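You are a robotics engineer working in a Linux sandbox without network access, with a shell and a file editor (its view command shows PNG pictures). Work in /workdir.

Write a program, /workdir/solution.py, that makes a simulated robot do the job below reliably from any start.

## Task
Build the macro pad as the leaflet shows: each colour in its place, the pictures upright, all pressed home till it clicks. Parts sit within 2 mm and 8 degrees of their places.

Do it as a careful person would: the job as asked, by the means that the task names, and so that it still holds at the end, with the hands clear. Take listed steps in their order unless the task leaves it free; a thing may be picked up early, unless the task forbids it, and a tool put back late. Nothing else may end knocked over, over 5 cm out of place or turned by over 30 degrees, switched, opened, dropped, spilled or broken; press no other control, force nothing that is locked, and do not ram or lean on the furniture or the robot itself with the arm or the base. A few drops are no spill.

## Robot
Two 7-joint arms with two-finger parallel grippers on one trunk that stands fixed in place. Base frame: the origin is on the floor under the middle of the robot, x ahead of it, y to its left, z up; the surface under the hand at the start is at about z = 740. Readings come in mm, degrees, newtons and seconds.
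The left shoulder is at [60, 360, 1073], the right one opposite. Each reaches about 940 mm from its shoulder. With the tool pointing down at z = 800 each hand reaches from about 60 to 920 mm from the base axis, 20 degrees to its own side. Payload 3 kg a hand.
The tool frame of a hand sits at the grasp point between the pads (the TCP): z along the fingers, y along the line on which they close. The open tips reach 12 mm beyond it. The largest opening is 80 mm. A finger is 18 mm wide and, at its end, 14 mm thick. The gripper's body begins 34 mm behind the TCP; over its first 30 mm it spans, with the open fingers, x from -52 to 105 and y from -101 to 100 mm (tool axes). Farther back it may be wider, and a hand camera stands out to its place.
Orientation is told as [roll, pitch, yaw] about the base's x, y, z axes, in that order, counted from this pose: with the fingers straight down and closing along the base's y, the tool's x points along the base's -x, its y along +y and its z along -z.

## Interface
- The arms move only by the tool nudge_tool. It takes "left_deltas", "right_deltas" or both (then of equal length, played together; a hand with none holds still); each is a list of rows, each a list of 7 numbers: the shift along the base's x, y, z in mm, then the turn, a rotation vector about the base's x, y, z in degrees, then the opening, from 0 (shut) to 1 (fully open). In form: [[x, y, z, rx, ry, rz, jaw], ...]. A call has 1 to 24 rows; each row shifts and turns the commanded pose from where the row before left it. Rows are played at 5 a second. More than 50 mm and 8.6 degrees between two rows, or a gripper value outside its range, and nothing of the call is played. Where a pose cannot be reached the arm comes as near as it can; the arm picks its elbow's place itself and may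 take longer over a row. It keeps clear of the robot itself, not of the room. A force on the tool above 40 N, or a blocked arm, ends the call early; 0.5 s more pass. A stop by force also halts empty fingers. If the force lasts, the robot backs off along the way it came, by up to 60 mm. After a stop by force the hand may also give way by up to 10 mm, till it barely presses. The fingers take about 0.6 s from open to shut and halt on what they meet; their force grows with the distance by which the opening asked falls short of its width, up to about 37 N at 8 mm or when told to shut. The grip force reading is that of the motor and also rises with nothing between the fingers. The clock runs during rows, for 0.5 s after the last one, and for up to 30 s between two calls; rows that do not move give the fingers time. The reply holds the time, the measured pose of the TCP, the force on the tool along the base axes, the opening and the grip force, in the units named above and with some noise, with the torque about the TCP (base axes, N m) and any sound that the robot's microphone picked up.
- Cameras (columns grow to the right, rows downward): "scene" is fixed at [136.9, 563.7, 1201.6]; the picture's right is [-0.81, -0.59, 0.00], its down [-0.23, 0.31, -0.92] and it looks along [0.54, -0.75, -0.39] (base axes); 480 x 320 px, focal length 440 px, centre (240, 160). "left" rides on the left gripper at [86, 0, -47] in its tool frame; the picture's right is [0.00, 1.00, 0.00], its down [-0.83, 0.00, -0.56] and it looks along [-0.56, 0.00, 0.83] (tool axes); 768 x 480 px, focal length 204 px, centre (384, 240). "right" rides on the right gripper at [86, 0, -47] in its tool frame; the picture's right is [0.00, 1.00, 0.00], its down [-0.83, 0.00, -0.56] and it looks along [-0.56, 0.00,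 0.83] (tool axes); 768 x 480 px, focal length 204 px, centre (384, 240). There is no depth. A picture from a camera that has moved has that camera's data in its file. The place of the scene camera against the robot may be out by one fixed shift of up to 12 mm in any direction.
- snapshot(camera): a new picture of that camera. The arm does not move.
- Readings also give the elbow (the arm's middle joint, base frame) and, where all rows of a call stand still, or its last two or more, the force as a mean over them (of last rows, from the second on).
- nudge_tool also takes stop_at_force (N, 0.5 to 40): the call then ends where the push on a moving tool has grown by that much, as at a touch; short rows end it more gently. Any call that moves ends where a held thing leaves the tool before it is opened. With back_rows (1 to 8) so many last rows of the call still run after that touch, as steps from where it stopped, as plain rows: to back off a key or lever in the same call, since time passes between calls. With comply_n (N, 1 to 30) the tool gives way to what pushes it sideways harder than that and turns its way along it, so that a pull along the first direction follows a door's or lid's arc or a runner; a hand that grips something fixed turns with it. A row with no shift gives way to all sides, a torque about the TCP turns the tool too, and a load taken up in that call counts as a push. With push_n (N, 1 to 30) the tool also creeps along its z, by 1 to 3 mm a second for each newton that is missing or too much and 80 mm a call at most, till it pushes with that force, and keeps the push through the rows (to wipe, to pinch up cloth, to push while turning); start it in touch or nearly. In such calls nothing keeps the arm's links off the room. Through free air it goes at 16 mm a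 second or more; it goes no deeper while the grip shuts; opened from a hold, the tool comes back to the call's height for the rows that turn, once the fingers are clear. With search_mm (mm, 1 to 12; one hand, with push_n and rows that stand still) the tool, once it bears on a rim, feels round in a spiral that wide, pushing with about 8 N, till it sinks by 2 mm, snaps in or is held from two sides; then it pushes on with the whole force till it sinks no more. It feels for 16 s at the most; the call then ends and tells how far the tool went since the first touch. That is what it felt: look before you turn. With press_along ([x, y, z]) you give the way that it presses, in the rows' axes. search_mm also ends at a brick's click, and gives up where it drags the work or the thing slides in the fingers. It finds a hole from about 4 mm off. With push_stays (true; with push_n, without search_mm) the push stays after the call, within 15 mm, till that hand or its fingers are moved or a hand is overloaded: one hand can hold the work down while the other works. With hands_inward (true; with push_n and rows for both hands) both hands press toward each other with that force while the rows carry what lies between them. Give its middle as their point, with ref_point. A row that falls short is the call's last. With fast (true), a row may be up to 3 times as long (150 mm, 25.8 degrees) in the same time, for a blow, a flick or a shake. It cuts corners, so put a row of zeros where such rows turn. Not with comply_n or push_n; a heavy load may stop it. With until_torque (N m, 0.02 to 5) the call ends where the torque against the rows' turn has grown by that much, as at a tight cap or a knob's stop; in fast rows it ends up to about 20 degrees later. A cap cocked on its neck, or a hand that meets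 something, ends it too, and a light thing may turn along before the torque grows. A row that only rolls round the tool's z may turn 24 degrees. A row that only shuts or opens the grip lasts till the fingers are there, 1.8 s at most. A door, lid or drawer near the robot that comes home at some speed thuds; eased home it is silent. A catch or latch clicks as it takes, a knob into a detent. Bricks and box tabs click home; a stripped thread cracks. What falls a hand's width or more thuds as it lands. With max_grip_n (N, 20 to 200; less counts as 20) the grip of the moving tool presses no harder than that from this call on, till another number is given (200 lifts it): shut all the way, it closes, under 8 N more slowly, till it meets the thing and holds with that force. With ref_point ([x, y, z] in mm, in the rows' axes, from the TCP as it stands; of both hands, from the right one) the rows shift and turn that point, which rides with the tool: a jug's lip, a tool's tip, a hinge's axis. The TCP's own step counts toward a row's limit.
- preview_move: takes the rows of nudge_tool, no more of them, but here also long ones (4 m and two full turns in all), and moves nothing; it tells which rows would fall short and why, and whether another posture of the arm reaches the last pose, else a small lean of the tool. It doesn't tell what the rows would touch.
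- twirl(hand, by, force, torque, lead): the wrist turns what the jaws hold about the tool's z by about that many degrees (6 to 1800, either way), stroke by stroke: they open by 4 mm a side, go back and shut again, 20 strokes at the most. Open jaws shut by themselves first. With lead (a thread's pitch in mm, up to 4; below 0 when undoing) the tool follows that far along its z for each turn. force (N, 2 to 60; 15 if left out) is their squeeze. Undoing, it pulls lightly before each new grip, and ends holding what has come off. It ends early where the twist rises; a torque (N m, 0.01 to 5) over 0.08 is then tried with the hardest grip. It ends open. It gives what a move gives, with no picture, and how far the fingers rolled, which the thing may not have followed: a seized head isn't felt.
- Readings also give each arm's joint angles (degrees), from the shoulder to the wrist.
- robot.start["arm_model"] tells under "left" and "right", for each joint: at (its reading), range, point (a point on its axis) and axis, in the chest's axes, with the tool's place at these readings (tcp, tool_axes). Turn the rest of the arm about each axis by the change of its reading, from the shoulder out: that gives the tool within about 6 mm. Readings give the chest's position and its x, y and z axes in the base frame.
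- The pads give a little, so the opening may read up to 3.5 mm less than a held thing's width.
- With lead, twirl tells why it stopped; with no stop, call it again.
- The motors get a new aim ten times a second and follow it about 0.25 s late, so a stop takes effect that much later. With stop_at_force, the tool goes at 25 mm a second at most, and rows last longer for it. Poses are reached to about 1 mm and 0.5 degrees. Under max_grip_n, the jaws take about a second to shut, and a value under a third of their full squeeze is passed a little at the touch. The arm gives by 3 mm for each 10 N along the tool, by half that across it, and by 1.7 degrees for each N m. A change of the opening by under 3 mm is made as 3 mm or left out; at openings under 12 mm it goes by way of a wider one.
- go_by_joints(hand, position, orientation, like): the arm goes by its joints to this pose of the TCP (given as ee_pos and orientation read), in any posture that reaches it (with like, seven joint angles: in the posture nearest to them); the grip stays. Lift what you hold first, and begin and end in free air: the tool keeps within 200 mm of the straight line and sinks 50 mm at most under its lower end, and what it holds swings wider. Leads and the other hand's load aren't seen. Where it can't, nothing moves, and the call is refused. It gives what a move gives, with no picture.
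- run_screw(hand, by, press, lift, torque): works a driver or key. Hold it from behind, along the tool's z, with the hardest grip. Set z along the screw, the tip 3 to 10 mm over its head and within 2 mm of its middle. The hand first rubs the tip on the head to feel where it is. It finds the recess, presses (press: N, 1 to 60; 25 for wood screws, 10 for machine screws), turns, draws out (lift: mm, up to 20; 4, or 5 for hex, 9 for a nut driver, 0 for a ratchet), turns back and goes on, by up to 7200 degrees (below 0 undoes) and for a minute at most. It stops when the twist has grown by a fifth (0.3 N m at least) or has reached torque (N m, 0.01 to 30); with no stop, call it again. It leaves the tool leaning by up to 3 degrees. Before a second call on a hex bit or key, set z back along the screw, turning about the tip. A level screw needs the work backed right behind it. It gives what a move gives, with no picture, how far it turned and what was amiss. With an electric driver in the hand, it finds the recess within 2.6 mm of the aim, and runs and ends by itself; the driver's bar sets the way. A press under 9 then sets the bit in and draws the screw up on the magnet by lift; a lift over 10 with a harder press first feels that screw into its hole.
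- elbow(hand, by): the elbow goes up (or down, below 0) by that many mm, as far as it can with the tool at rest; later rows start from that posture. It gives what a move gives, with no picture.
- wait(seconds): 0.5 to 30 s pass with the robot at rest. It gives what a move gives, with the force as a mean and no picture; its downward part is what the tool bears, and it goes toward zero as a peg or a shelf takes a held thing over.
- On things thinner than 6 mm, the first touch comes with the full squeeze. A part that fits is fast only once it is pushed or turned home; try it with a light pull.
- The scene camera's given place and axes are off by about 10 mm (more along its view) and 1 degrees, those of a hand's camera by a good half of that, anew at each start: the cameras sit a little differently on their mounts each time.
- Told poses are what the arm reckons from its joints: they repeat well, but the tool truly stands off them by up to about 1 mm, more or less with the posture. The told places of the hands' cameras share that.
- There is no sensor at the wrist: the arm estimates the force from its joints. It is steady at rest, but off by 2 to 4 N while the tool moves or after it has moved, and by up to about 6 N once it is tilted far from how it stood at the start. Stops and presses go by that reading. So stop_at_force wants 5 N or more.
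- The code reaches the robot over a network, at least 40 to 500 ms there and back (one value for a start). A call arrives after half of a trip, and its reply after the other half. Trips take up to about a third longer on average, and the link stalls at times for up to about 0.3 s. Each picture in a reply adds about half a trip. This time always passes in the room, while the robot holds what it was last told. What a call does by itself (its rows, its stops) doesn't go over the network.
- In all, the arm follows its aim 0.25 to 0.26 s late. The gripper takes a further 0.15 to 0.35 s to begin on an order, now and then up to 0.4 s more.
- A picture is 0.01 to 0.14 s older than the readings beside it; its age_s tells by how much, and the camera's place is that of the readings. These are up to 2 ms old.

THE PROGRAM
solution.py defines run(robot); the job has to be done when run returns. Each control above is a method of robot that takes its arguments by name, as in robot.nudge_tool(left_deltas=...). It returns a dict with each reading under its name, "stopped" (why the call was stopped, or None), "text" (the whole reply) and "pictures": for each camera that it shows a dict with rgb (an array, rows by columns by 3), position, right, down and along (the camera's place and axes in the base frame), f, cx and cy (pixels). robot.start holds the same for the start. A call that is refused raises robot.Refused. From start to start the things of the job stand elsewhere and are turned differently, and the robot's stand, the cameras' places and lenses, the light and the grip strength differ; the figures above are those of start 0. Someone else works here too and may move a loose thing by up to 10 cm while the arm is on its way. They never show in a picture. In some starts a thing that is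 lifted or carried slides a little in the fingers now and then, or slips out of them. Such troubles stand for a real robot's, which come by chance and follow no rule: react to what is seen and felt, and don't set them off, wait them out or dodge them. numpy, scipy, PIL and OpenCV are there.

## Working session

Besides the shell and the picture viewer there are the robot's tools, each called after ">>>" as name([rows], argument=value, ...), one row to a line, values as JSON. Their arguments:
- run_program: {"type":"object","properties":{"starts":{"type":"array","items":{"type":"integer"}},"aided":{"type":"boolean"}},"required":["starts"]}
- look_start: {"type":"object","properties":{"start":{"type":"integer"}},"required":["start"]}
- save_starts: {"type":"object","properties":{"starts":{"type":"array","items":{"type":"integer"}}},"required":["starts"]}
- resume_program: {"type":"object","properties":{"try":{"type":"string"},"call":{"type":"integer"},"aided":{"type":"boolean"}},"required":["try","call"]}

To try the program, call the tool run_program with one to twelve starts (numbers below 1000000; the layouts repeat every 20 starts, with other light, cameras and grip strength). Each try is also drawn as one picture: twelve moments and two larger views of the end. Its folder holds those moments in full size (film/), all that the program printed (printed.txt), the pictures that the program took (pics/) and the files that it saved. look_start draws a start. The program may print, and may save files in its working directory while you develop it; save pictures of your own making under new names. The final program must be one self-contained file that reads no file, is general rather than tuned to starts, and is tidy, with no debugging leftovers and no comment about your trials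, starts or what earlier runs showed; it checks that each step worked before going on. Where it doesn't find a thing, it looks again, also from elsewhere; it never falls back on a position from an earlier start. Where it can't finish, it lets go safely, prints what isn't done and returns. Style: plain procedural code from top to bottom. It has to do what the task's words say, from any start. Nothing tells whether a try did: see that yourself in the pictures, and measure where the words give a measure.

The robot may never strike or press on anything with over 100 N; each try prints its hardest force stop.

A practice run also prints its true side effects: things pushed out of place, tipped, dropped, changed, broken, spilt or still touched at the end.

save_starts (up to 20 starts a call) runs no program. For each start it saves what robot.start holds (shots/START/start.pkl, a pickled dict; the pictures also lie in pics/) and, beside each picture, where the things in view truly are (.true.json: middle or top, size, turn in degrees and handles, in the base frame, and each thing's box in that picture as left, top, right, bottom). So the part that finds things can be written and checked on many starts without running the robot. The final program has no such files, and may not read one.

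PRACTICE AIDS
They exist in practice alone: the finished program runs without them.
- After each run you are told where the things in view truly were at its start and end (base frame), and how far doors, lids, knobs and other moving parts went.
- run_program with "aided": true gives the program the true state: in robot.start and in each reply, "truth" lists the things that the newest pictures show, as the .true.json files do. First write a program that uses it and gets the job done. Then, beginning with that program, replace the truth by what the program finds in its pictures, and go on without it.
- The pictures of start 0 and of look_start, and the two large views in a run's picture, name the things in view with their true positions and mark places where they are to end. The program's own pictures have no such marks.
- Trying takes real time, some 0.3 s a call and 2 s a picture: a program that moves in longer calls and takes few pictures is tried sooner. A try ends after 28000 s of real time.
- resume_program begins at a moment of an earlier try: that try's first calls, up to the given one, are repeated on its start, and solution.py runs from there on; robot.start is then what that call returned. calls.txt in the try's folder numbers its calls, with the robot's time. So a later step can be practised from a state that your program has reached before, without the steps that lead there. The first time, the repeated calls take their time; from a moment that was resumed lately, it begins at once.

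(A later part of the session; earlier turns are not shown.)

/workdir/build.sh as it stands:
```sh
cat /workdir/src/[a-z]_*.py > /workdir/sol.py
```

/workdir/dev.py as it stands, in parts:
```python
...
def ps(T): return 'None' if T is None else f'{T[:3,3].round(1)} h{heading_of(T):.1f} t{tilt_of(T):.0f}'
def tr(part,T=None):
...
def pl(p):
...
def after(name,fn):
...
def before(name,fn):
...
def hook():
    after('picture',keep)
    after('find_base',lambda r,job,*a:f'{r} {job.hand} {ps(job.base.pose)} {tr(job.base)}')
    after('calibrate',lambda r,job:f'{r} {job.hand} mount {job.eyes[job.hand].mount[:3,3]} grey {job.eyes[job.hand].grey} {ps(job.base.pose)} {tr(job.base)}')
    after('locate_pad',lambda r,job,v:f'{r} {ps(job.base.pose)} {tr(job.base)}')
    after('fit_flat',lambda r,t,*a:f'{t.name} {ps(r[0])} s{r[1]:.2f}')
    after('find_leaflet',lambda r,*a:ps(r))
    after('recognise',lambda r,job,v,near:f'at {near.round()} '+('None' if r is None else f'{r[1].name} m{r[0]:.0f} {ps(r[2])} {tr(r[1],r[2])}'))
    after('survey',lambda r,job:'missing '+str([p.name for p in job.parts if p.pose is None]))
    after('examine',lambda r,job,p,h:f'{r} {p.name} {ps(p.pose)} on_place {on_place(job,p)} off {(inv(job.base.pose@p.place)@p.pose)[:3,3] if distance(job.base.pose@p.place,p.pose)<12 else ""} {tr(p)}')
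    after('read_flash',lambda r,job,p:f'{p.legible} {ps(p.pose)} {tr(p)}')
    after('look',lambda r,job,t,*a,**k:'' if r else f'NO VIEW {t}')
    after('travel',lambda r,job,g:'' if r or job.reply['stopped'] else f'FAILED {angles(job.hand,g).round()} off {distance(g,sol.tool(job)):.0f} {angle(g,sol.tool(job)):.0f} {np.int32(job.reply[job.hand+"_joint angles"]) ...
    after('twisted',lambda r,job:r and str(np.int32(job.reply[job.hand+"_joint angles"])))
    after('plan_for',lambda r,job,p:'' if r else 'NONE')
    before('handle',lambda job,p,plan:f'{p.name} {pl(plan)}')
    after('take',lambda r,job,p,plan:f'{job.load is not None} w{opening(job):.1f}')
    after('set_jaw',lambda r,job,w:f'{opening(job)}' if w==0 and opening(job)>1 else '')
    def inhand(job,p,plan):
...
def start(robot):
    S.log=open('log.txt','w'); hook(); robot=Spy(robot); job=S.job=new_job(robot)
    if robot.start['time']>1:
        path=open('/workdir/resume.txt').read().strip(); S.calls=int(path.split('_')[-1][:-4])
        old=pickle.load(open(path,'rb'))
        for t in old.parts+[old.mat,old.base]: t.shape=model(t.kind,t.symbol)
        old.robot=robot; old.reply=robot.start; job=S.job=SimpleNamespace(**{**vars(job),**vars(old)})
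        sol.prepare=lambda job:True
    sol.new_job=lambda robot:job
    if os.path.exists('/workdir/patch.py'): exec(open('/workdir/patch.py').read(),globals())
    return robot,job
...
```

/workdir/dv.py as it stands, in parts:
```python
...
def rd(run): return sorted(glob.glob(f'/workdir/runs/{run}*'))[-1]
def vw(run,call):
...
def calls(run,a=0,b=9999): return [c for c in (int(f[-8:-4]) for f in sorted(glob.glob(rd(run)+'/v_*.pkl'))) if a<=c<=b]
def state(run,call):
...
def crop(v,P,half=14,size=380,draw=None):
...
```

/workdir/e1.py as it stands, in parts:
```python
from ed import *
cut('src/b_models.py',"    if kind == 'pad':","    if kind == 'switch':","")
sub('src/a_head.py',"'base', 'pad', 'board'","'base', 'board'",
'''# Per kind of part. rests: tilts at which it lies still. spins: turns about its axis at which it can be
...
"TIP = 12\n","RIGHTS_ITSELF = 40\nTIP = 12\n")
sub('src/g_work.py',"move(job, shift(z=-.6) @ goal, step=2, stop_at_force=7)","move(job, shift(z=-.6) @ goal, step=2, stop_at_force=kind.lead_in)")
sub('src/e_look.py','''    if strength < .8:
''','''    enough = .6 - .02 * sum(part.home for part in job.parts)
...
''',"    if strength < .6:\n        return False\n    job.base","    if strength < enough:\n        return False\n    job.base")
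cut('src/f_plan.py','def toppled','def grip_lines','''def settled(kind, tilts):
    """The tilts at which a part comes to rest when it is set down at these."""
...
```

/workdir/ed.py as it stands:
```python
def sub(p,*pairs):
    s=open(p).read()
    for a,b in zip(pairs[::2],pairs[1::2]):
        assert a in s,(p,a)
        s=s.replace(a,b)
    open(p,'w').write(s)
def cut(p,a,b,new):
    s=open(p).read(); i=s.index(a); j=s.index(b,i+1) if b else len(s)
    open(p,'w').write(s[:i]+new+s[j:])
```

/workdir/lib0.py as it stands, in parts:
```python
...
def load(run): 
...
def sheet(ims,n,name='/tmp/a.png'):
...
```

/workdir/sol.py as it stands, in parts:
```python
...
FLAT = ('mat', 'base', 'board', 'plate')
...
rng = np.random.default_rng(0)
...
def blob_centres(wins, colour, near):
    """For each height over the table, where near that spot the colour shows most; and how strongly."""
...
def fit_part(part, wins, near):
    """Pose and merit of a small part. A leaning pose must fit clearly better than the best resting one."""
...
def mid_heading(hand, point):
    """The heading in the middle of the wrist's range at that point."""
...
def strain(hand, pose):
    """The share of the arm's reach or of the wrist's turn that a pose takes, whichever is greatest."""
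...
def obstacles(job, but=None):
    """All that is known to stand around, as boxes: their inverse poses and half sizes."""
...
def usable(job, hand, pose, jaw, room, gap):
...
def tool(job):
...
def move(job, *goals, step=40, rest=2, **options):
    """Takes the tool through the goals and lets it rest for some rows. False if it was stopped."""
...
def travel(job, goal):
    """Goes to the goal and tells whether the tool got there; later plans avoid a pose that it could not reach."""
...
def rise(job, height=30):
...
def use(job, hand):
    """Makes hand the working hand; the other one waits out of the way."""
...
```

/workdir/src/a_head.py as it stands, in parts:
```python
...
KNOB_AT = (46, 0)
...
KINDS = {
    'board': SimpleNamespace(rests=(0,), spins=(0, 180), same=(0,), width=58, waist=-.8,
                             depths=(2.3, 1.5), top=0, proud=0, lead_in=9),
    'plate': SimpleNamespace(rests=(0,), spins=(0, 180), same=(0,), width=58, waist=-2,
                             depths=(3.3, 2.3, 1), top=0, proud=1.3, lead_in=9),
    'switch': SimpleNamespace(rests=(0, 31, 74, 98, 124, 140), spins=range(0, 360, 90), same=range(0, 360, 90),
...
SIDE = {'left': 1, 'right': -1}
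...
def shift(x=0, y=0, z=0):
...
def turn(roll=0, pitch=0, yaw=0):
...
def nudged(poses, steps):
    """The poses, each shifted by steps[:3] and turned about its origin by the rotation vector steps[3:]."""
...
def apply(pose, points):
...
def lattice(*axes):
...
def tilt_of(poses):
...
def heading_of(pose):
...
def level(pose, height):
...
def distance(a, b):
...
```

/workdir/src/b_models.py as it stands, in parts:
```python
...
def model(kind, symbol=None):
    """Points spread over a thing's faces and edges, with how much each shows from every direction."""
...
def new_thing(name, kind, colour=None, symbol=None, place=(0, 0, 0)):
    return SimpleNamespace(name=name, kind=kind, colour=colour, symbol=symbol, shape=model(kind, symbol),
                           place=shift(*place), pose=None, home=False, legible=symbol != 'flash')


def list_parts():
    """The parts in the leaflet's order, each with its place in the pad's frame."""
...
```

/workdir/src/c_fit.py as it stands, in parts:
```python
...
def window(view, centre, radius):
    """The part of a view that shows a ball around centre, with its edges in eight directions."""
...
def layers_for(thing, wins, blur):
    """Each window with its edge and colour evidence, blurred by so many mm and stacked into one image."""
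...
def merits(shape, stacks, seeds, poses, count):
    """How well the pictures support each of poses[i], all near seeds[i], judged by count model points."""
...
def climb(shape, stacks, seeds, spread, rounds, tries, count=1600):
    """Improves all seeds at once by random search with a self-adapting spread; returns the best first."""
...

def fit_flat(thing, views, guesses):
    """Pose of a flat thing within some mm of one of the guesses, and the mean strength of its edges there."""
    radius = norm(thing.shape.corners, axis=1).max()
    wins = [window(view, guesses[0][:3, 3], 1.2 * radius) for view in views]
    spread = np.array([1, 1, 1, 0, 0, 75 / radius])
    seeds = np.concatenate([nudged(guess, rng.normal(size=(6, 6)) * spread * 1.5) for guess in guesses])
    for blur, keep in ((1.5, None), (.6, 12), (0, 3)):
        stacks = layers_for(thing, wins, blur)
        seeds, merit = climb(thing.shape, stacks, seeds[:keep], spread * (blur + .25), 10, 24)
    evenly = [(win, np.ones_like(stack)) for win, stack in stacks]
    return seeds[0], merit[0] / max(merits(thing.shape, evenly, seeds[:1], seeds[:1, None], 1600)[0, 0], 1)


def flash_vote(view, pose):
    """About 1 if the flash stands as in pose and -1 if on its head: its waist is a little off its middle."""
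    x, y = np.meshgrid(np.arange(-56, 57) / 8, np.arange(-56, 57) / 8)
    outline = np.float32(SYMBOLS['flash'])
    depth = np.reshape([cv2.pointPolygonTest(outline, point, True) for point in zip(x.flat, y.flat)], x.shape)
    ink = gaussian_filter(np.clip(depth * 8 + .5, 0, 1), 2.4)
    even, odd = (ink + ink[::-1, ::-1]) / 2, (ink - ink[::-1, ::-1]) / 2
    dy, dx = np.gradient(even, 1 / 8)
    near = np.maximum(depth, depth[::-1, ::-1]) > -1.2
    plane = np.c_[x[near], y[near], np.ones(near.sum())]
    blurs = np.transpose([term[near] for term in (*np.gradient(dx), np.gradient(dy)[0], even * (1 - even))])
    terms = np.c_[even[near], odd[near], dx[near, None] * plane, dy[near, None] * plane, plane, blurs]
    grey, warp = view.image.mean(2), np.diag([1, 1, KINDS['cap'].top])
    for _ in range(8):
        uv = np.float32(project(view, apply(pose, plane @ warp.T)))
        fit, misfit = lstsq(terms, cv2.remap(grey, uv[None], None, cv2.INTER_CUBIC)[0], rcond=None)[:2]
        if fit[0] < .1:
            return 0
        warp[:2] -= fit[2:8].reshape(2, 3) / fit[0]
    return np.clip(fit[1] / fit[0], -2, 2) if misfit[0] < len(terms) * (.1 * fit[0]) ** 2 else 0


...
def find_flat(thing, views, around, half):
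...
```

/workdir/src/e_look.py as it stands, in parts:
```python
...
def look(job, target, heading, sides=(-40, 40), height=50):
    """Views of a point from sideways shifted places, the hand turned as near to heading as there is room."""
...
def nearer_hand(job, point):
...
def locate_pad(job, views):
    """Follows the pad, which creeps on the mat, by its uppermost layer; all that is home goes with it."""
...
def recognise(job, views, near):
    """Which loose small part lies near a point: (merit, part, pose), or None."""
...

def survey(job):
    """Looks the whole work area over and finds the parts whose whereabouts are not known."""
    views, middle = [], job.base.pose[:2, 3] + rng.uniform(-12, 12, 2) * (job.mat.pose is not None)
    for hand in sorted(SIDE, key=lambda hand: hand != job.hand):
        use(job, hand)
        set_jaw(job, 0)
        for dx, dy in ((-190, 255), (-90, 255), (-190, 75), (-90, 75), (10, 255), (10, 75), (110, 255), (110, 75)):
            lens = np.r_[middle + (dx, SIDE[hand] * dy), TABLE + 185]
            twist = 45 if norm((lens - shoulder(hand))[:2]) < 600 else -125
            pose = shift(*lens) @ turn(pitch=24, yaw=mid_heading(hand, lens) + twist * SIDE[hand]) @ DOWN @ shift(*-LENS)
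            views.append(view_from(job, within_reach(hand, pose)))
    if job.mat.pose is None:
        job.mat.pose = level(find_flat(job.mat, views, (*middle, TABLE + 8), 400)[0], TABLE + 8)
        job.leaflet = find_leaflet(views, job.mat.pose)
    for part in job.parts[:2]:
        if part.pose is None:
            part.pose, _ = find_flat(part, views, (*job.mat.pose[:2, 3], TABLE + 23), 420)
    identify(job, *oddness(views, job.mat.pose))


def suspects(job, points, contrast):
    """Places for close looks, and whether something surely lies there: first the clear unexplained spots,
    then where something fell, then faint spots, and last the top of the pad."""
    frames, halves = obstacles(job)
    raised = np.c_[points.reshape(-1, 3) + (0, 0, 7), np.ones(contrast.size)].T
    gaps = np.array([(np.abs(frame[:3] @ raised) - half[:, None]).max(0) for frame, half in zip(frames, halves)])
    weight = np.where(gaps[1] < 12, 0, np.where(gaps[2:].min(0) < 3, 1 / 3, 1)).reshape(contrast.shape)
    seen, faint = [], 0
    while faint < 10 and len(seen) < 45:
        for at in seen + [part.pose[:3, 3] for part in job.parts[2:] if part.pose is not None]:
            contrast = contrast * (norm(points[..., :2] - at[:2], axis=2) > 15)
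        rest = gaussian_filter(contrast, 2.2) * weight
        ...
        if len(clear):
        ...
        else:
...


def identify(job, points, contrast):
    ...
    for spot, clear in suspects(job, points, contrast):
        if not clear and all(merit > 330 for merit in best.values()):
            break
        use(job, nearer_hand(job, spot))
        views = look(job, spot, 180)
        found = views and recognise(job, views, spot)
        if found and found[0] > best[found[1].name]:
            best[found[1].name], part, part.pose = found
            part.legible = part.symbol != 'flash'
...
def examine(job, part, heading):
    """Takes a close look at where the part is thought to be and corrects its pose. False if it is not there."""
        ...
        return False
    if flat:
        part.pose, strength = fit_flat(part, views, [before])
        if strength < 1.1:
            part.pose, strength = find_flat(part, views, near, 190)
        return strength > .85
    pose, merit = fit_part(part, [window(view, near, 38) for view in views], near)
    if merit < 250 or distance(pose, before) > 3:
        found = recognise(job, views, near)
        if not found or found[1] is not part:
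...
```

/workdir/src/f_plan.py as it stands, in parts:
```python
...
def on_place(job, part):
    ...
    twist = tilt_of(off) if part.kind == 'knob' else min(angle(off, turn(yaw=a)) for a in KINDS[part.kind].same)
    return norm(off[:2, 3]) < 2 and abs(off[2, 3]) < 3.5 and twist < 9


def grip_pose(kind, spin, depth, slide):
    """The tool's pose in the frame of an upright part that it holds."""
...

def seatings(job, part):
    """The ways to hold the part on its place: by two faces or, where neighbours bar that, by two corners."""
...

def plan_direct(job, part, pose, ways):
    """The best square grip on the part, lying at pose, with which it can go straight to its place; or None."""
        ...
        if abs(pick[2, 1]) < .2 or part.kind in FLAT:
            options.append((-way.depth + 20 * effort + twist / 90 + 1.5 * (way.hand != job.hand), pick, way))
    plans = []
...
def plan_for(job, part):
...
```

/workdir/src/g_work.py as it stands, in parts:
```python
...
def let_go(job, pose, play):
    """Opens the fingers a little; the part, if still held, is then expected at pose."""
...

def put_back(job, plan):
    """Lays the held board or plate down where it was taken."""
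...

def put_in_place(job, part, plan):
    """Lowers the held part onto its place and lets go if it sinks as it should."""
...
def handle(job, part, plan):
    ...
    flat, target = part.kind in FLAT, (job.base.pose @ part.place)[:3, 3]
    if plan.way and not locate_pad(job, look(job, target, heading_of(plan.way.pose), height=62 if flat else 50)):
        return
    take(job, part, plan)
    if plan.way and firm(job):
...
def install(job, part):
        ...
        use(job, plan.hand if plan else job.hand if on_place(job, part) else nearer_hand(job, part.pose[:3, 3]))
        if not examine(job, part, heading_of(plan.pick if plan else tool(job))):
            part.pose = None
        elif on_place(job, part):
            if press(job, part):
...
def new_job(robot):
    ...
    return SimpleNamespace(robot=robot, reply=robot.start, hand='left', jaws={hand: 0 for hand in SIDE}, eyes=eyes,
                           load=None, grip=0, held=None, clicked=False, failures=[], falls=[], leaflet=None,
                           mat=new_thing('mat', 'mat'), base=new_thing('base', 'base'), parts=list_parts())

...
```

View /workdir/runs/032_start41/film.png

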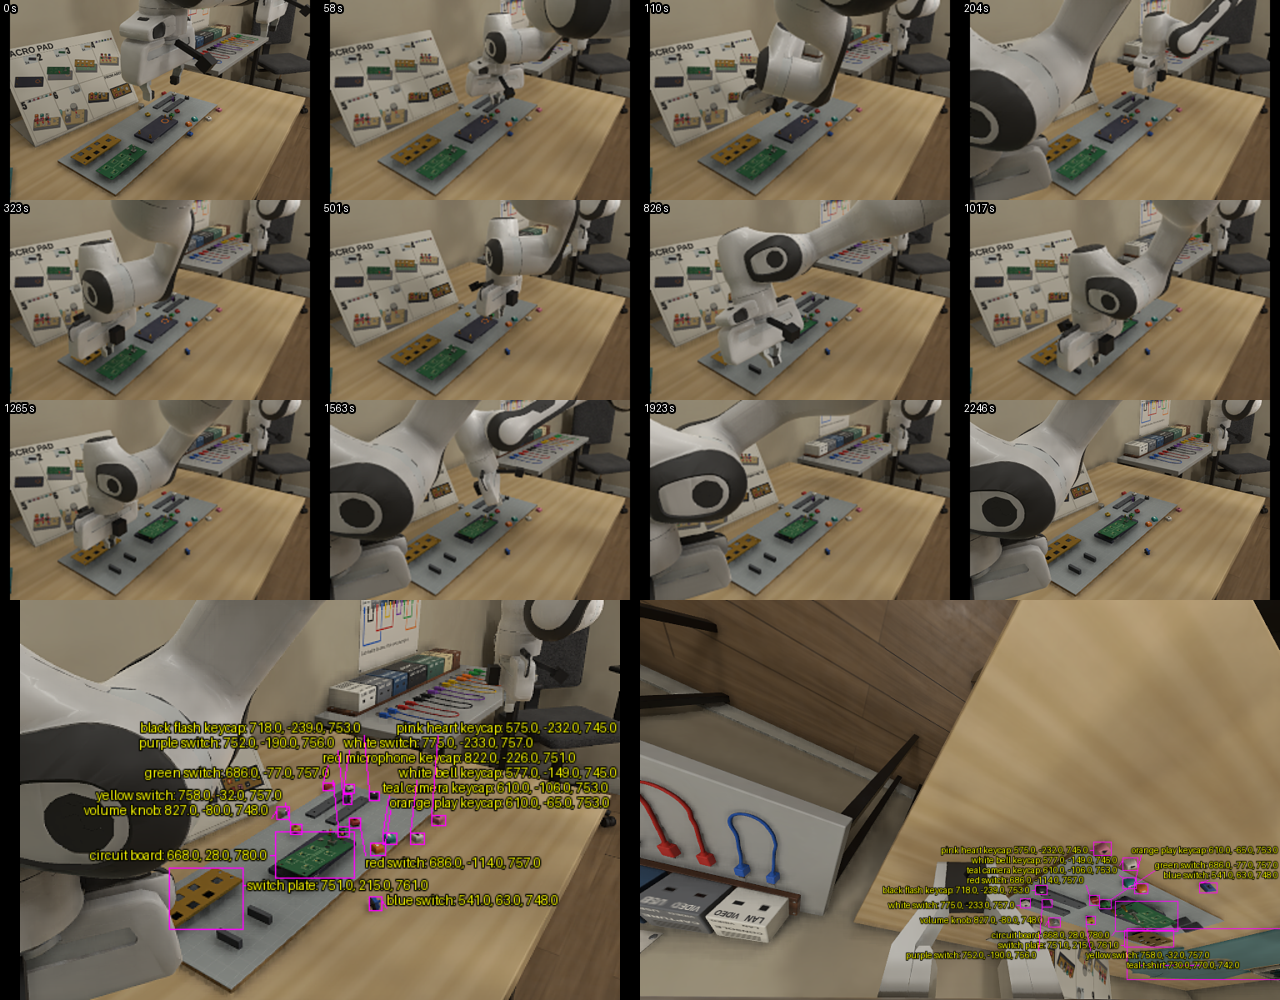

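```bash
cd /workdir; cat > t26.py <<'E'
from dv import *
import time
j=state('032_start41',477)
for a,b in ((631,635),(792,796),(477,481)):
    vs=[vw('032_start41',c) for c in calls('032_start41',a+1,b)]
    print(calls('032_start41',a+1,b))
    P=np.array([668,28,770.]) if a>500 else np.array([653,215,763.])
    if a==631: sheet([crop(v,P,95,560) for v in vs],2)
E
python3 t26.py; grep -n "plate\|board" shots/41/pics/*right.true.json | head; python3 - <<'E'
import json,glob
for f in glob.glob('/workdir/shots/41/pics/*.true.json')[:1]:
    d=json.load(open(f))
    for t in (d if isinstance(d,list) else d.get('things',d)):
        if any(k in t['name'] for k in ('plate','board','base')): print(t)
E
```

```text
[633, 635]
[794, 796]
[479, 481]grep: shots/41/pics/*right.true.json: No such file or directory
```

View /tmp/a.png

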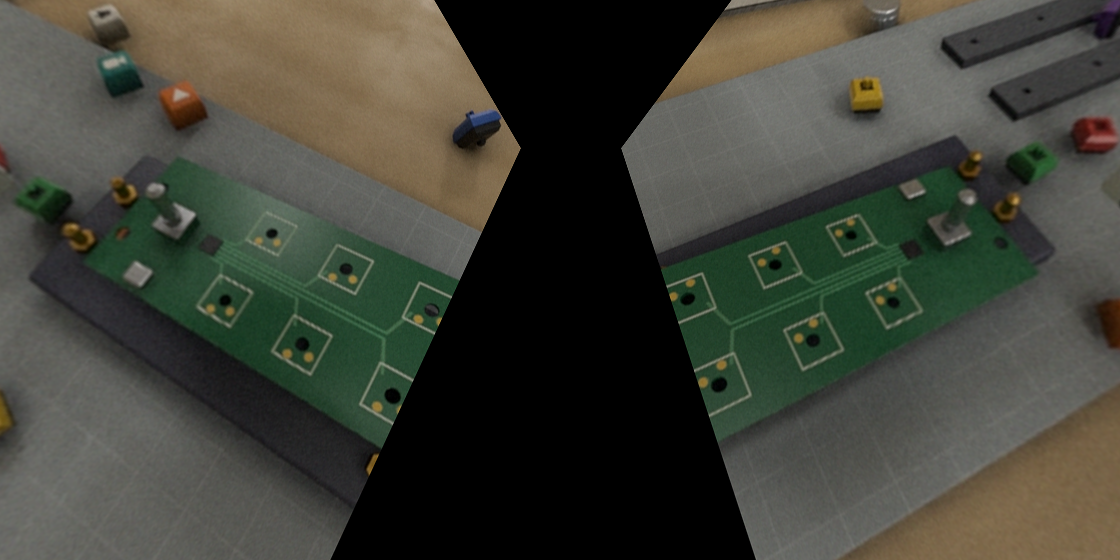

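```bash
cd /workdir; python3 - <<'E'
from ed import *
cut('src/c_fit.py','def fit_flat','def flash_vote','''def fit_flat(thing, views, guesses, lean=0):
    """Pose of a flat thing within some mm of one of the guesses, and the mean strength of its edges there."""
    radius = norm(thing.shape.corners, axis=1).max()
    wins = [window(view, guesses[0][:3, 3], 1.2 * radius) for view in views]
    spread = np.array([1, 1, 1, lean, lean, 75 / radius])
    seeds = np.concatenate([nudged(guess, rng.normal(size=(6, 6)) * spread * 1.5) for guess in guesses])
    for blur, keep in ((1.5, None), (.6, 12), (0, 3)):
        stacks = layers_for(thing, wins, blur)
        seeds, merit = climb(thing.shape, stacks, seeds[:keep], spread * (blur + .25), 10, 24)
    evenly = [(win, np.ones_like(stack)) for win, stack in stacks]
    return seeds[0], merit[0] / max(merits(thing.shape, evenly, seeds[:1], seeds[:1, None], 1600)[0, 0], 1)


def fit_loose_flat(part, views, before):
    """The same for a board or plate that may have fallen, and so may lie elsewhere, reversed or aslant."""
    fits = [fit_flat(part, views, [level(before, before[2, 3])])]
    if fits[0][1] < 1.1:
        fits.append(find_flat(part, views, before[:3, 3], 190))
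        starts = [pose @ turn(yaw=yaw) for pose in (before, fits[1][0]) for yaw in (0, 180)]
        slants = [start @ turn(roll, pitch) for start in starts for roll, pitch in lattice((-12, 0, 12), (-7, 0, 7))]
        pose, strength = fit_flat(part, views, [fit_flat(part, views, slants, 1.5)[0]], 1.5)
        fits.append((pose, .9 * strength))
    return max(fits, key=lambda fit: fit[1])


''')
E
sh build.sh; cat > t26.py <<'E'
from dv import *
import time
j=state('032_start41',477); p=j.parts[0]
for a,b,bef in ((631,635,shift(668.3,28.6,768.9)@turn(yaw=-89.8)),(792,796,shift(668.3,28.6,768.9)@turn(yaw=90.2)),(792,796,shift(668.2,13.3,758.1)@turn(yaw=-88)),(477,481,shift(650,213,763)@turn(yaw=-90))):
    vs=[vw('032_start41',c) for c in calls('032_start41',a+1,b)]
    t=time.time(); T,s=fit_loose_flat(p,vs,bef); print(T[:3,3],Rotation.from_matrix(T[:3,:3]).as_euler('xyz',degrees=True),apply(T,(0,0,11.4)),round(s,2),round(time.time()-t,1))
E
python3 t26.py; grep -h "fit_flat \(circuit\|switch pl\)" runs/03*/log.txt runs/02[0-7]*/log.txt | awk '{print $4,$NF}' | sort | uniq -c | awk '{printf "%s%s×%s ",substr($2,1,1),$3,$1}'
```

```text
[668.4  29.5 768.8] [ -0.3   5.9 -89.2] [668.5  28.3 780.1] 0.82 4.8
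[668.3  29.3 768.8] [ -0.3   5.8 -89.1] [668.4  28.1 780.1] 0.8 4.4
[668.3  29.3 768.8] [ -0.3   5.8 -89.1] [668.4  28.1 780.2] 0.8 3.9
[652.9 215.2 763. ] [ -0.   -0.  -90.1] [652.9 215.2 774.4] 0.99 3.6
cs0.28×2 cs0.29×2 cs0.30×2 cs0.31×1 cs0.32×1 cs0.33×1 cs0.34×1 cs0.55×1 cs0.61×1 cs0.63×3 cs0.64×4 cs0.66×2 cs0.73×1 cs0.99×2 cs1.12×1 cs1.13×1 cs1.17×2 cs1.18×1 cs1.19×1 cs1.21×1 cs1.25×1 cs1.30×1 ss0.14×3 ss0.18×1 ss0.20×1 ss0.49×1 ss0.52×1 ss0.56×1 ss0.64×1 ss0.67×1 ss0.70×1 ss0.71×1 ss0.73×2 ss0.75×2 ss0.76×2 ss0.77×2 ss0.78×1 ss0.81×2 ss0.82×2 ss0.83×1 ss0.84×1 ss0.85×1 ss0.86×1 ss0.89×2 ss0.91×1 ss0.93×1 ss0.95×1 ss0.96×2 ss0.97×1 ss1.00×1 ss1.04×1 ss1.05×2 ss1.06×1 ss1.08×3 ss1.09×1 ss1.10×2 ss1.13×1 ss1.14×1 ss1.15×1 ss1.18×1 ss1.22×1 ss1.23×3 ss1.24×1 ss1.26×1 ss1.28×1 ss1.29×1 ss1.33×2 ss1.36×1 ss1.39×2 ss1.40×2 ss1.41×1 ss1.43×1 ss1.46×1 ss1.47×1 ss1.49×1 ss1.50×1 ss1.58×1 ss1.59×2 ss1.60×1 ss1.61×1 ss1.63×1 ss1.67×1 ss1.68×2 ss1.69×2 ss1.75×1 ss1.77×1 ss1.79×1 
```

```bash
cd /workdir; V=2 ./L 032_start49 950 1400 | grep -i "knob\|NO VIEW\|FAILED" | cut -c1-190; V=2 ./L 032_start49 388 396 | cut -c1-190; python3 - <<'E'
from dv import *
print(calls('032_start49',955,970), calls('032_start49',388,396))
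E
```

```text
962 install ==== volume knob (cpu 221, pics 300)
966 examine False volume knob [681.9 52.7 756.4] h-19.3 t0 on_place False off | err [-0.1 0.7 0.4] yaw 118.0 tilt 0
1039 recognise at [682. 54. 751.] volume knob m392 [681.7 52.5 756.] h-7.8 t0 | err [-0.3 0.5 0.] yaw 118.0 tilt 0
1049 examine False volume knob [681.7 52.5 756.] h-7.8 t0 on_place False off | err [-0.3 0.5 0.] yaw 118.0 tilt 0
1122 recognise at [680. 52. 751.] volume knob m388 [681.9 52.6 756.3] h-9.7 t0 | err [-0.1 0.6 0.3] yaw 118.0 tilt 0
1133 examine False volume knob [681.9 52.6 756.3] h-9.7 t0 on_place False off | err [-0.1 0.6 0.3] yaw 118.0 tilt 0
1206 recognise at [680. 52. 751.] volume knob m377 [681.8 52.7 756.3] h-18.8 t0 | err [-0.2 0.7 0.3] yaw 118.0 tilt 0
1217 examine False volume knob [681.8 52.7 756.3] h-18.8 t0 on_place False off | err [-0.2 0.7 0.3] yaw 118.0 tilt 0
1294 recognise at [680. 52. 751.] volume knob m370 [681.8 52.6 756.1] h-19.9 t0 | err [-0.2 0.6 0.1] yaw 118.0 tilt 0
1304 examine True volume knob [681.5 52. 757.] h2.6 t0 on_place False off | err [-0.5 0. 1.] yaw 118.0 tilt 0
1304 handle volume knob right rpy[-0. 0. 123.] at[681.5 52. 767.] jaw32 cost-3.0 DIRECT spin210 d4 s0
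1325 examine True volume knob [579.9 -76.4 787.2] h-3.9 t0 on_place True off [0.2 -0.1 1.7] | err [-0.1 -0.4 1.2] yaw 116.0 tilt 0
032_start49 
388 let_go dz -0.4 [595.6 -14.5 783.9] h90.1 t180 w14.7 F[-0.2 -0.3 -0.3]
395 fit_flat switch plate [580. -29.8 769.8] h-89.9 t0 s0.96
395 locate_pad True [580. -29.8 760.] h-89.9 t0 | err [0. 0.2 0.] yaw -90.0 tilt 0
395 recognise at [595. -14. 772.] None
395 examine False yellow switch [595.1 -13.9 772.] h-90.0 t0 on_place True off [0.1 0.1 0.] | err [0.1 0.1 -1.] yaw -180.0 tilt 0
395 survey start
[964, 966, 969] [393, 395]
```

```bash
cd /workdir; cat > t27.py <<'E'
from dv import *
R='032_start49'; j=state(R,962); ims=[]
for p,cs,P in ((j.parts[-1],(964,966),(681.9,52.7,756.4)),(j.parts[-1],calls(R,1035,1039),(681.9,52.7,756.4)),(j.parts[4],(393,395),(595.1,-13.9,772))):
    vs=[vw(R,c) for c in cs]; P=np.array(P)
    wins=[window(v,P,38) for v in vs]
    for k in range(2):
        T,m=fit_part(p,wins,P); print(p.name,cs,T[:3,3],round(tilt_of(T)),round(m),[round(w.scale,2) for w in wins], round(blob_centres(wins,p.colour,P)[1],2))
    ims+=[crop(v,P,22,300) for v in vs]
sheet(ims,6)
E
python3 t27.py
```

```text
volume knob (964, 966) [681.7  51.7 758.9] 0 212 [np.float64(1.73), np.float64(1.73)] 0.26
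volume knob (964, 966) [681.7  51.8 758.8] 0 193 [np.float64(1.73), np.float64(1.73)] 0.26
volume knob [1035, 1037, 1039] [681.8  52.4 756.2] 0 263 [5.09, np.float64(2.23), np.float64(2.19)] 0.47
volume knob [1035, 1037, 1039] [681.7  52.5 756. ] 0 262 [5.09, np.float64(2.23), np.float64(2.19)] 0.47
yellow switch (393, 395) [595.2 -14.1 772.2] 0 195 [np.float64(2.0), np.float64(2.02)] 0.64
yellow switch (393, 395) [595.2 -14.1 772.2] 0 195 [np.float64(2.0), np.float64(2.02)] 0.64
```

View /tmp/a.png

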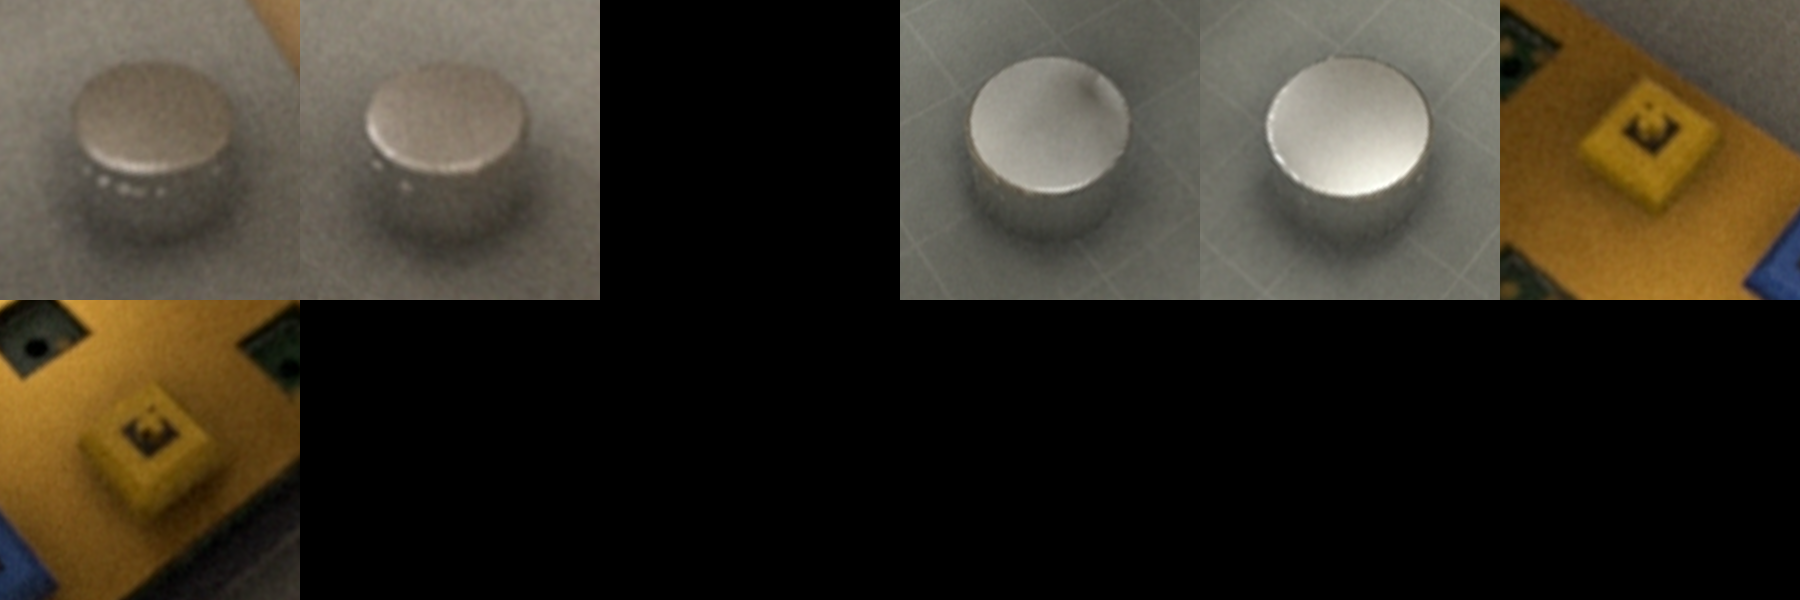

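```bash
cd /workdir; cat > t28.py <<'E'
from dv import *
import re,sys
def job(R):
    L=open(rd(R)+'/log.txt').read().split('\n'); out=[]; parts={p.name:p for p in list_parts()}
    base=None
    for i,l in enumerate(L):
        m=re.match(r' *(\d+) +\d+ locate_pad True \[(.*?)\] h(\S+)',l)
        if m: base=shift(*map(float,m[2].split()))@turn(yaw=float(m[3])); call=int(m[1])
        m=re.match(r' *(\d+) +\d+ handle (.*?) (left|right) .*at\[(.*?)\].*DIRECT',l)
        if m and parts[m[2]].kind not in FLAT:
            p=parts[m[2]]; c=int(m[1]); cs=calls(R,c+1,c+12)[:2]
            nx=[x for x in L[i+1:i+5] if 'locate_pad True' in x]
            if not nx: continue
            mm=re.match(r' *(\d+) +\d+ locate_pad True \[(.*?)\] h(\S+)',nx[0]); base=shift(*map(float,mm[2].split()))@turn(yaw=float(mm[3]))
            P=(base@p.place)[:3,3]; vs=[vw(R,k) for k in calls(R,0,int(mm[1]))[-2:]]
            T,me=fit_part(p,[window(v,P,38) for v in vs],P)
            o=f'{p.colour[:3]}{p.kind[0]} {me:.0f}/{norm(T[:3,3]-P):.0f}'
            # empty ground next to the part
            vs=[vw(R,k) for k in calls(R,0,c)[-2:]]; Q=np.array(list(map(float,m[4].split())))+(0,45,-8)
            T,me=fit_part(p,[window(v,Q,38) for v in vs],Q); o+=f' g{me:.0f}/{norm(T[:2,3]-Q[:2]):.0f}'
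            out.append(o)
    return R+' '+' | '.join(out)
if __name__=='__main__':
    from multiprocessing import Pool
    with Pool(2) as p:
        for r in p.imap(job,['032_start49','027_start42','021_start42']): print(r,flush=True)
E
OMP_NUM_THREADS=1 python3 t28.py
```

```text
032_start49 blus 33/52 g0/39 | purs -37/54 g0/21 | yels 8/22 g48/13 | whis -49/33 g21/18 | reds 8/55 g159/40 | gres -73/5 g0/60 | whic 427/48 g0/35 | blac 0/55 g0/52 | teac -19/86 g0/14 | pinc -31/64 g0/38 | orac -277/22 g0/42 | redc -377/19 g5/34 | stek 394/35 g35/31
027_start42 purs 3/52 g135/45 | purs -53/10 g28/47 | purs 42/31 g5/57 | purs -151/27 g9/32 | purs -22/51 g10/30 | yels -21/8 g0/29 | whis 0/48 g1/40 | reds 34/59 g361/45 | reds 0/62 g7/26 | gres -52/5 g180/46 | whic 83/40 g1/32 | blac -122/39 g4/45 | teac 4/58 g170/45 | pinc -314/30 g291/43 | orac -196/15 g0/13 | redc -316/26 g2/38 | stek 422/38 g117/42 | stek 542/36 g26/13 | stek 334/35 g19/15 | stek 386/37 g7/20
021_start42 blus -27/5 g188/39
```

```bash
cd /workdir; python3 - <<'E'
from ed import *
sub('src/e_look.py','''    if flat:
        part.pose, strength = fit_flat(part, views, [before])
        if strength < 1.1:
            part.pose, strength = find_flat(part, views, near, 190)
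        return strength > .85
    pose, merit = fit_part(part, [window(view, near, 38) for view in views], near)
    if merit < 250 or distance(pose, before) > 3:
''','''    if flat:
        part.pose, strength = fit_loose_flat(part, views, before)
        return strength > .6
    pose, merit = fit_part(part, [window(view, near, 38) for view in views], near)
    if merit < 150 or distance(pose, before) > 3:
''',
'''    weight = np.where(gaps[1] < 12, 0, np.where(gaps[2:].min(0) < 3, 1 / 3, 1)).reshape(contrast.shape)
''','''    explained = gaps[2:].min(0) < 3
    for at in job.blanks:
        explained |= norm(raised[:2].T - at[:2], axis=1) < 15
    weight = np.where(gaps[1] < 12, 0, np.where(explained, 1 / 3, 1)).reshape(contrast.shape)
''',
'''        if not clear and all(merit > 330 for merit in best.values()):
            break
        use(job, nearer_hand(job, spot))
        views = look(job, spot, 180)
        found = views and recognise(job, views, spot)
        if found and found[0] > best[found[1].name]:
''','''        if all(merit > 330 for merit in best.values()):
            break
        use(job, nearer_hand(job, spot))
        views = look(job, spot, 180 if clear else rng.uniform(120, 240))
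        found = views and recognise(job, views, spot)
        if not found:
            job.blanks.append(spot)
        elif found[0] > best[found[1].name]:
''')
sub('src/f_plan.py','''    return norm(off[:2, 3]) < 2 and abs(off[2, 3]) < 3.5 and twist < 9
''','''    return norm(off[:2, 3]) < 2 and abs(off[2, 3]) < 3.5 and twist < (2.5 if part.kind in FLAT else 9)
''',
'''{cost}''' if 0 else '''options.append((-way.depth + 20 * effort + twist / 90 + 1.5 * (way.hand != job.hand), pick, way))''',
'''cost = abs(way.slide) / 10 - way.depth + 20 * effort + twist / 90 + 1.5 * (way.hand != job.hand)
            options.append((cost, pick, way))''')
cut('src/f_plan.py','def seatings','def plan_direct','''def grips(part):
    """Grips on the upright part as (spin, depth, slide, width): the usual ones, then those for a tight place.
    A board that lies flat on the ground is taken by its encoder; keys between neighbours by two corners."""
    kind = KINDS[part.kind]
    if part.kind in FLAT:
        encoder = [(0, -2.6, KNOB_AT[0], 12), (180, -2.6, -KNOB_AT[0], 12)] * (part.kind == 'board')
        return [list(product(kind.spins, kind.depths, (0, -25, 25), [kind.width])) + encoder]
    return [product(kind.spins, kind.depths, [0], [kind.width]),
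            product(np.add(kind.spins, 45), kind.depths, (-4, 4), [1.38 * kind.width])]


def seatings(job, part):
    """The ways in which a hand has room to hold the part on its place."""
    room = obstacles(job, part)
    target = job.base.pose @ part.place @ shift(z=KINDS[part.kind].proud - .5)
    for choice in grips(part):
        ways = [SimpleNamespace(hand=hand, spin=spin, depth=depth, slide=slide, width=width,
                                pose=target @ grip_pose(part.kind, spin, depth, slide))
                for hand, (spin, depth, slide, width) in product(SIDE, choice)]
        ways = [way for way in ways if usable(job, way.hand, way.pose, way.width + 5, room, .8)]
        if ways:
            return ways
    return []


''')
sub('src/a_head.py',"depths=(3.3, 2.3, 1), top=0, proud=1.3","depths=(3.3, 2.3, 1, -.3), top=0, proud=1.3")
sub('src/b_models.py',"place=shift(*place), pose=None, home=False,","place=shift(*place), pose=None, stock=None, home=False,")
cut('src/g_work.py','def put_back','def put_in_place','''def put_back(job, part, plan):
    """Lays the held board or plate on its rails again or, if they are out of reach, where it was taken."""
    goal = part.stock @ inv(job.held)
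    goal = goal if strain(job.hand, goal) <= 1 else plan.pick
    travel(job, shift(z=30) @ goal)
    if job.load is not None:
        move(job, shift(z=-1.5) @ goal, step=2, stop_at_force=7)
        let_go(job, goal @ job.held, 8)
        rise(job)


''')
sub('src/g_work.py','''    if plan.way and not locate_pad(job, look(job, target, heading_of(plan.way.pose), height=62 if flat else 50)):
        return
''','''    if plan.way and not (flat and distance(part.pose, job.base.pose) < 90):
        if not locate_pad(job, look(job, target, heading_of(plan.way.pose), height=62 if flat else 50)):
            return
''','put_back(job, plan)','put_back(job, part, plan)',
'''        if not examine(job, part, heading_of(plan.pick if plan else tool(job))):
            part.pose = None
''','''        heading = heading_of(plan.pick if plan else tool(job))
        across = heading + np.copysign(90, mid_heading(job.hand, part.pose[:3, 3]) - heading)
        if not (examine(job, part, heading) or examine(job, part, across)):
            part.pose = None
''',
'''            survey(job)
    return True
''','''            survey(job)
    for part in job.parts[:2]:
        part.stock = part.pose
    return True
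''','failures=[], falls=[], leaflet=None,','failures=[], falls=[], blanks=[],\n                           leaflet=None,',"leaflet=None,\n                           mat=new_thing('mat', 'mat'), base=new_thing('base', 'base'), parts=list_parts())","leaflet=None, mat=new_thing('mat', 'mat'), base=new_thing('base', 'base'),\n                           parts=list_parts())")
sub('dev.py',"        for t in old.parts+[old.mat,old.base]: t.shape=model(t.kind,t.symbol)\n","        for t in old.parts+[old.mat,old.base]: t.shape=model(t.kind,t.symbol); t.stock=getattr(t,'stock',t.pose)\n",
"    after('fit_flat',lambda r,t,*a:f'{t.name} {ps(r[0])} s{r[1]:.2f}')","    after('fit_flat',lambda r,t,*a:f'{t.name} {ps(r[0])} s{r[1]:.2f}')\n    after('fit_part',lambda r,t,*a:setattr(S,'merit',r[1]))",
"else \"\"} {tr(p)}')\n    after('read_flash'","else \"\"} {tr(p)} m{getattr(S,\"merit\",0):.0f}')\n    after('read_flash'")
sub('dv.py',"t.shape=model(t.kind,t.symbol)\n    return j","t.shape=model(t.kind,t.symbol); t.stock=getattr(t,'stock',t.pose)\n    return SimpleNamespace(**{**vars(new_job(SimpleNamespace(start={}))),**vars(j)})")
E
sh build.sh; cat > t29.py <<'E'
from dv import *
from dev import pl
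j=state('032_start41',477); b,p=j.parts[:2]; B=j.base.pose
def show(n,q,T):
    q.pose=T; print(n,pl(plan_for(j,q)))
s=b.pose
show('stock',b,s)
show('dropped',b,shift(668.4,29.5,768.8)@turn(-.3,5.9,-89.2))
show('flat on mat',b,shift(660,130,749.6)@turn(0,0,-80))
show('flat on table',b,shift(540,130,741.6)@turn(0,0,-30))
show('lean on base',b,shift(670,100,760)@turn(0,9,-90))
show('roll on base',b,shift(635,20,757)@turn(17,0,-90))
b.home=True;b.pose=B@b.place
show('stock',p,p.pose)
show('flat on mat',p,shift(745,130,753.2)@turn(0,0,-80))
show('on shaft',p,B@shift(5,8,22)@turn(0,-9,0))
show('on posts',p,B@shift(5,3,17.3)@turn(0,0,0))
show('roll',p,B@shift(0,45,0)@turn(-25,0,0))
show('lean',p,B@shift(-70,5,2)@turn(0,-12,0))
E
python3 t29.py
```

```text
stock left rpy[  0.   0. -90.] at[652.5 214.2 772. ] jaw68 cost-2.3 DIRECT spin0 d2.3 s0
dropped left rpy[ -0.   6. -89.] at[668.5  28.6 777.7] jaw68 cost-2.3 DIRECT spin0 d2.3 s0
flat on mat None
flat on table None
lean on base left rpy[ -0.   9. -90.] at[670.  123.3 772.7] jaw68 cost0.2 DIRECT spin0 d2.3 s-25
roll on base left rpy[ 17.   0. -90.] at[631.  -26.  770.2] jaw22 cost7.7 DIRECT spin0 d-2.6 s46
stock left rpy[ -0.  -0. -90.] at[750.7 214.6 769.6] jaw68 cost-3.3 DIRECT spin0 d3.3 s0
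flat on mat left rpy[  0.   0. -80.] at[745.  130.  762.2] jaw68 cost-0.5 DIRECT spin0 d1 s0
on shaft left rpy[  0.  -9. -90.] at[687.8  15.9 788.6] jaw68 cost-3.3 DIRECT spin0 d3.3 s0
on posts left rpy[  0.   0. -90.] at[682.8  14.9 784. ] jaw68 cost-3.3 DIRECT spin0 d3.3 s0
roll None
lean left rpy[  0. -12. -90.] at[684.8 115.7 763.4] jaw68 cost-0.8 DIRECT spin0 d3.3 s-25
```

```bash
cd /workdir; sed -i 's/shift(660,130,749.6)/shift(610,170,749.6)/; s/shift(540,130,741.6)/shift(500,130,741.6)/' t29.py; python3 t29.py | sed -n 3,4p; echo /workdir/runs/032_start41/state_477.pkl > resume.txt
```

```text
flat on mat left rpy[  0.   0. -80.] at[618.  124.7 763.4] jaw22 cost7.8 DIRECT spin0 d-2.6 s46
flat on table left rpy[  0.   0. -30.] at[539.8 107.  755.4] jaw22 cost8.4 DIRECT spin0 d-2.6 s46
```

>>> resume_program(try="032_start41", call=477, aided=true)

```text
start 41: the program ran to its end; ended at 2447 s after 974 calls; force stops 0; side effects: none; picture: runs/033_start41/film.png
truly, at the start (base frame, mm): circuit board middle [653.0, 215.0, 775.0], turned -90.0 degrees; switch plate middle [751.0, 215.0, 761.0], turned -90.0 degrees; volume knob middle [827.0, -80.0, 748.0], turned 77.0 degrees; red switch middle [686.0, -114.0, 757.0], turned 61.0 degrees; orange play keycap middle [610.0, -65.0, 753.0], turned -117.0 degrees; yellow switch middle [758.0, -32.0, 757.0], turned 68.0 degrees; teal camera keycap middle [610.0, -106.0, 753.0], turned 148.0 degrees; blue switch middle [580.0, -21.0, 749.0], turned -92.0 degrees; white bell keycap middle [577.0, -149.0, 745.0], turned 62.0 degrees; green switch middle [686.0, -77.0, 757.0], turned 94.0 degrees; red microphone keycap middle [822.0, -226.0, 751.0], turned 58.0 degrees; white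 switch middle [775.0, -233.0, 757.0], turned -16.0 degrees; pink heart keycap middle [575.0, -232.0, 745.0], turned -104.0 degrees; purple switch middle [752.0, -190.0, 756.0], turned -61.0 degrees; black flash keycap middle [718.0, -239.0, 753.0], turned 25.0 degrees; macro pad base middle [680.0, 20.0, 760.0], turned -90.0 degrees
truly, at the end (base frame, mm): circuit board middle [680.0, 20.0, 777.0], turned -90.0 degrees; switch plate middle [680.0, 20.0, 768.0], turned -90.0 degrees; volume knob middle [680.0, -26.0, 785.0], turned -94.0 degrees; red switch middle [695.0, 66.0, 772.0], turned 90.0 degrees; orange play keycap middle [695.0, 66.0, 782.0], turned -90.0 degrees; yellow switch middle [695.0, 36.0, 772.0], turned 89.0 degrees; teal camera keycap middle [695.0, 36.0, 782.0], turned -90.0 degrees; blue switch middle [695.0, 6.0, 772.0], turned 0.0 degrees; white bell keycap middle [695.0, 6.0, 782.0], turned -90.0 degrees; green switch middle [665.0, 66.0, 772.0], turned 90.0 degrees; red microphone keycap middle [665.0, 66.0, 782.0], turned -90.0 degrees; white switch middle [665.0, 36.0, 772.0], turned 0.0 degrees; pink heart keycap middle [665.0, 36.0, 782.0], turned -93.0 degrees; purple switch middle [665.0, 6.0, 772.0], turned -90.0 degrees; black flash keycap middle [665.0, 6.0, 782.0], turned -90.0 degrees; teal t-shirt middle [730.0, 770.0, 742.0], its own corners (two of the hem, then the upper outer ends) [[362.0, 1019.0, 742.0], [363.0, 521.0, 742.0], [912.0, 408.0, 741.0], [911.0, 1133.0, 741.0]], the middle of its top edge [1043.0, 771.0, 742.0], 100% lying open
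The macro pad is built, with every part pressed home.
```

```bash
cd /workdir; ./L 033
```

```text
033_start41 
477 circuit boar: E L d2.3 w57.0 STOP@492!!stopped in row 6 (the held thing left the tool; the commanded pose is now the [1.5 0. HELD[2.9 -20.8 25.1]t7 NOT-SEATED@493 survey missing []@530 Et7 ERR@534[-0.4 -1.5 -0.7]t7 R(0,-7) d2.3 w57.0 E+[0. 0.3 -0.9] ERR@551[0.1 -1.5 -0.9]t0 P15
562 switch plate: E L d3.3 w57.7 STOP@577!!stopped in row 4 (the held thing left the tool; the commanded pose is now the [2.6 -0 HELD[-1.6 -1.2 31.1]t0 STOP@580 survey missing []@618 E L d3.3 w57.7 HELD[0.1 0.2 2.1]t1 E+[0.5 -0.6 1.] P23
659 blue switch: Et74 L(0,-24) ASIDE48 w15.0 E L d2.6 w14.7 E+[-0.1 -0.2 1.7] P12
713 purple switc: Et98 R(0,-18) ASIDE45 w15.4 Et31 L(0,31) d2.6 w14.7 E+[0.1 -0.1 1.2] P9
767 yellow switc: E R d2.6 w14.7 E+[0.3 -0.1 1.] P11
802 white switch: E R d1.5 s-4 w20.6 HELD[-0. -0.2 -1.2]t6 E+[0. 0.1 0.7] P11
837 red switch: E R d2.6 w14.7 HELD[-0.6 -0.5 -1.4]t9 E+[1.3 0.5 0.5] P11
872 green switch: E R d2.6 s-4 STOP@883 TAKE-FAIL@884 survey missing []@1001 E R ASIDE0 w14.7 STOP@1015 E R d2.6 s4 w21.0 STOP@1038 NOT-SEATED@1040 E R d2.6 s4 w21.0 E+[0.1 0.2 0.9] P9
1081 white bell k: E R ASIDE0 w17.5 HELD[3.7 1.3 -0.7]t0 E ERR@1102[0.1 -1.6 1.1]t0 R d1.5 w17.5 E+[-0.2 0.5 0.8] P17
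1134 black flash : E flash True E R ASIDE0 w17.5 E R d1.5 w17.5 E+[-0.4 0.5 0.6] P18
1204 teal camera : E R d1.5 w17.5 E+[-0.1 0.3 0.3] P14
1241 pink heart k: E R ASIDE0 w17.5 E R d1.5 s-4 w24.1 E+[-0.1 -0.2 0.7] P17
1297 orange play : E R d1.5 w17.5 E+[-0.4 0.3 0.4] P18
1335 red micropho: Et24 R ASIDE-18 w23.8 HELD[-0.9 -1.5 -0.3]t9 E R d1.5 s-4 w24.1 E+[0.3 0.3 1.1] P15
1391 volume knob: E-FAIL@1395 E ERR@1399[-1.5 0. 2.6]t0 R(0,-12) ASIDE-12 w22.0 HELD[0.7 -1.2 2.3]t0 STOP@1410 E ERR@1417[-0.4 -1.5 0.7]t0 R d4 w22.0 E+[-0.3 0. 1.5] P18 END cpu 147 real 1269@1451
```

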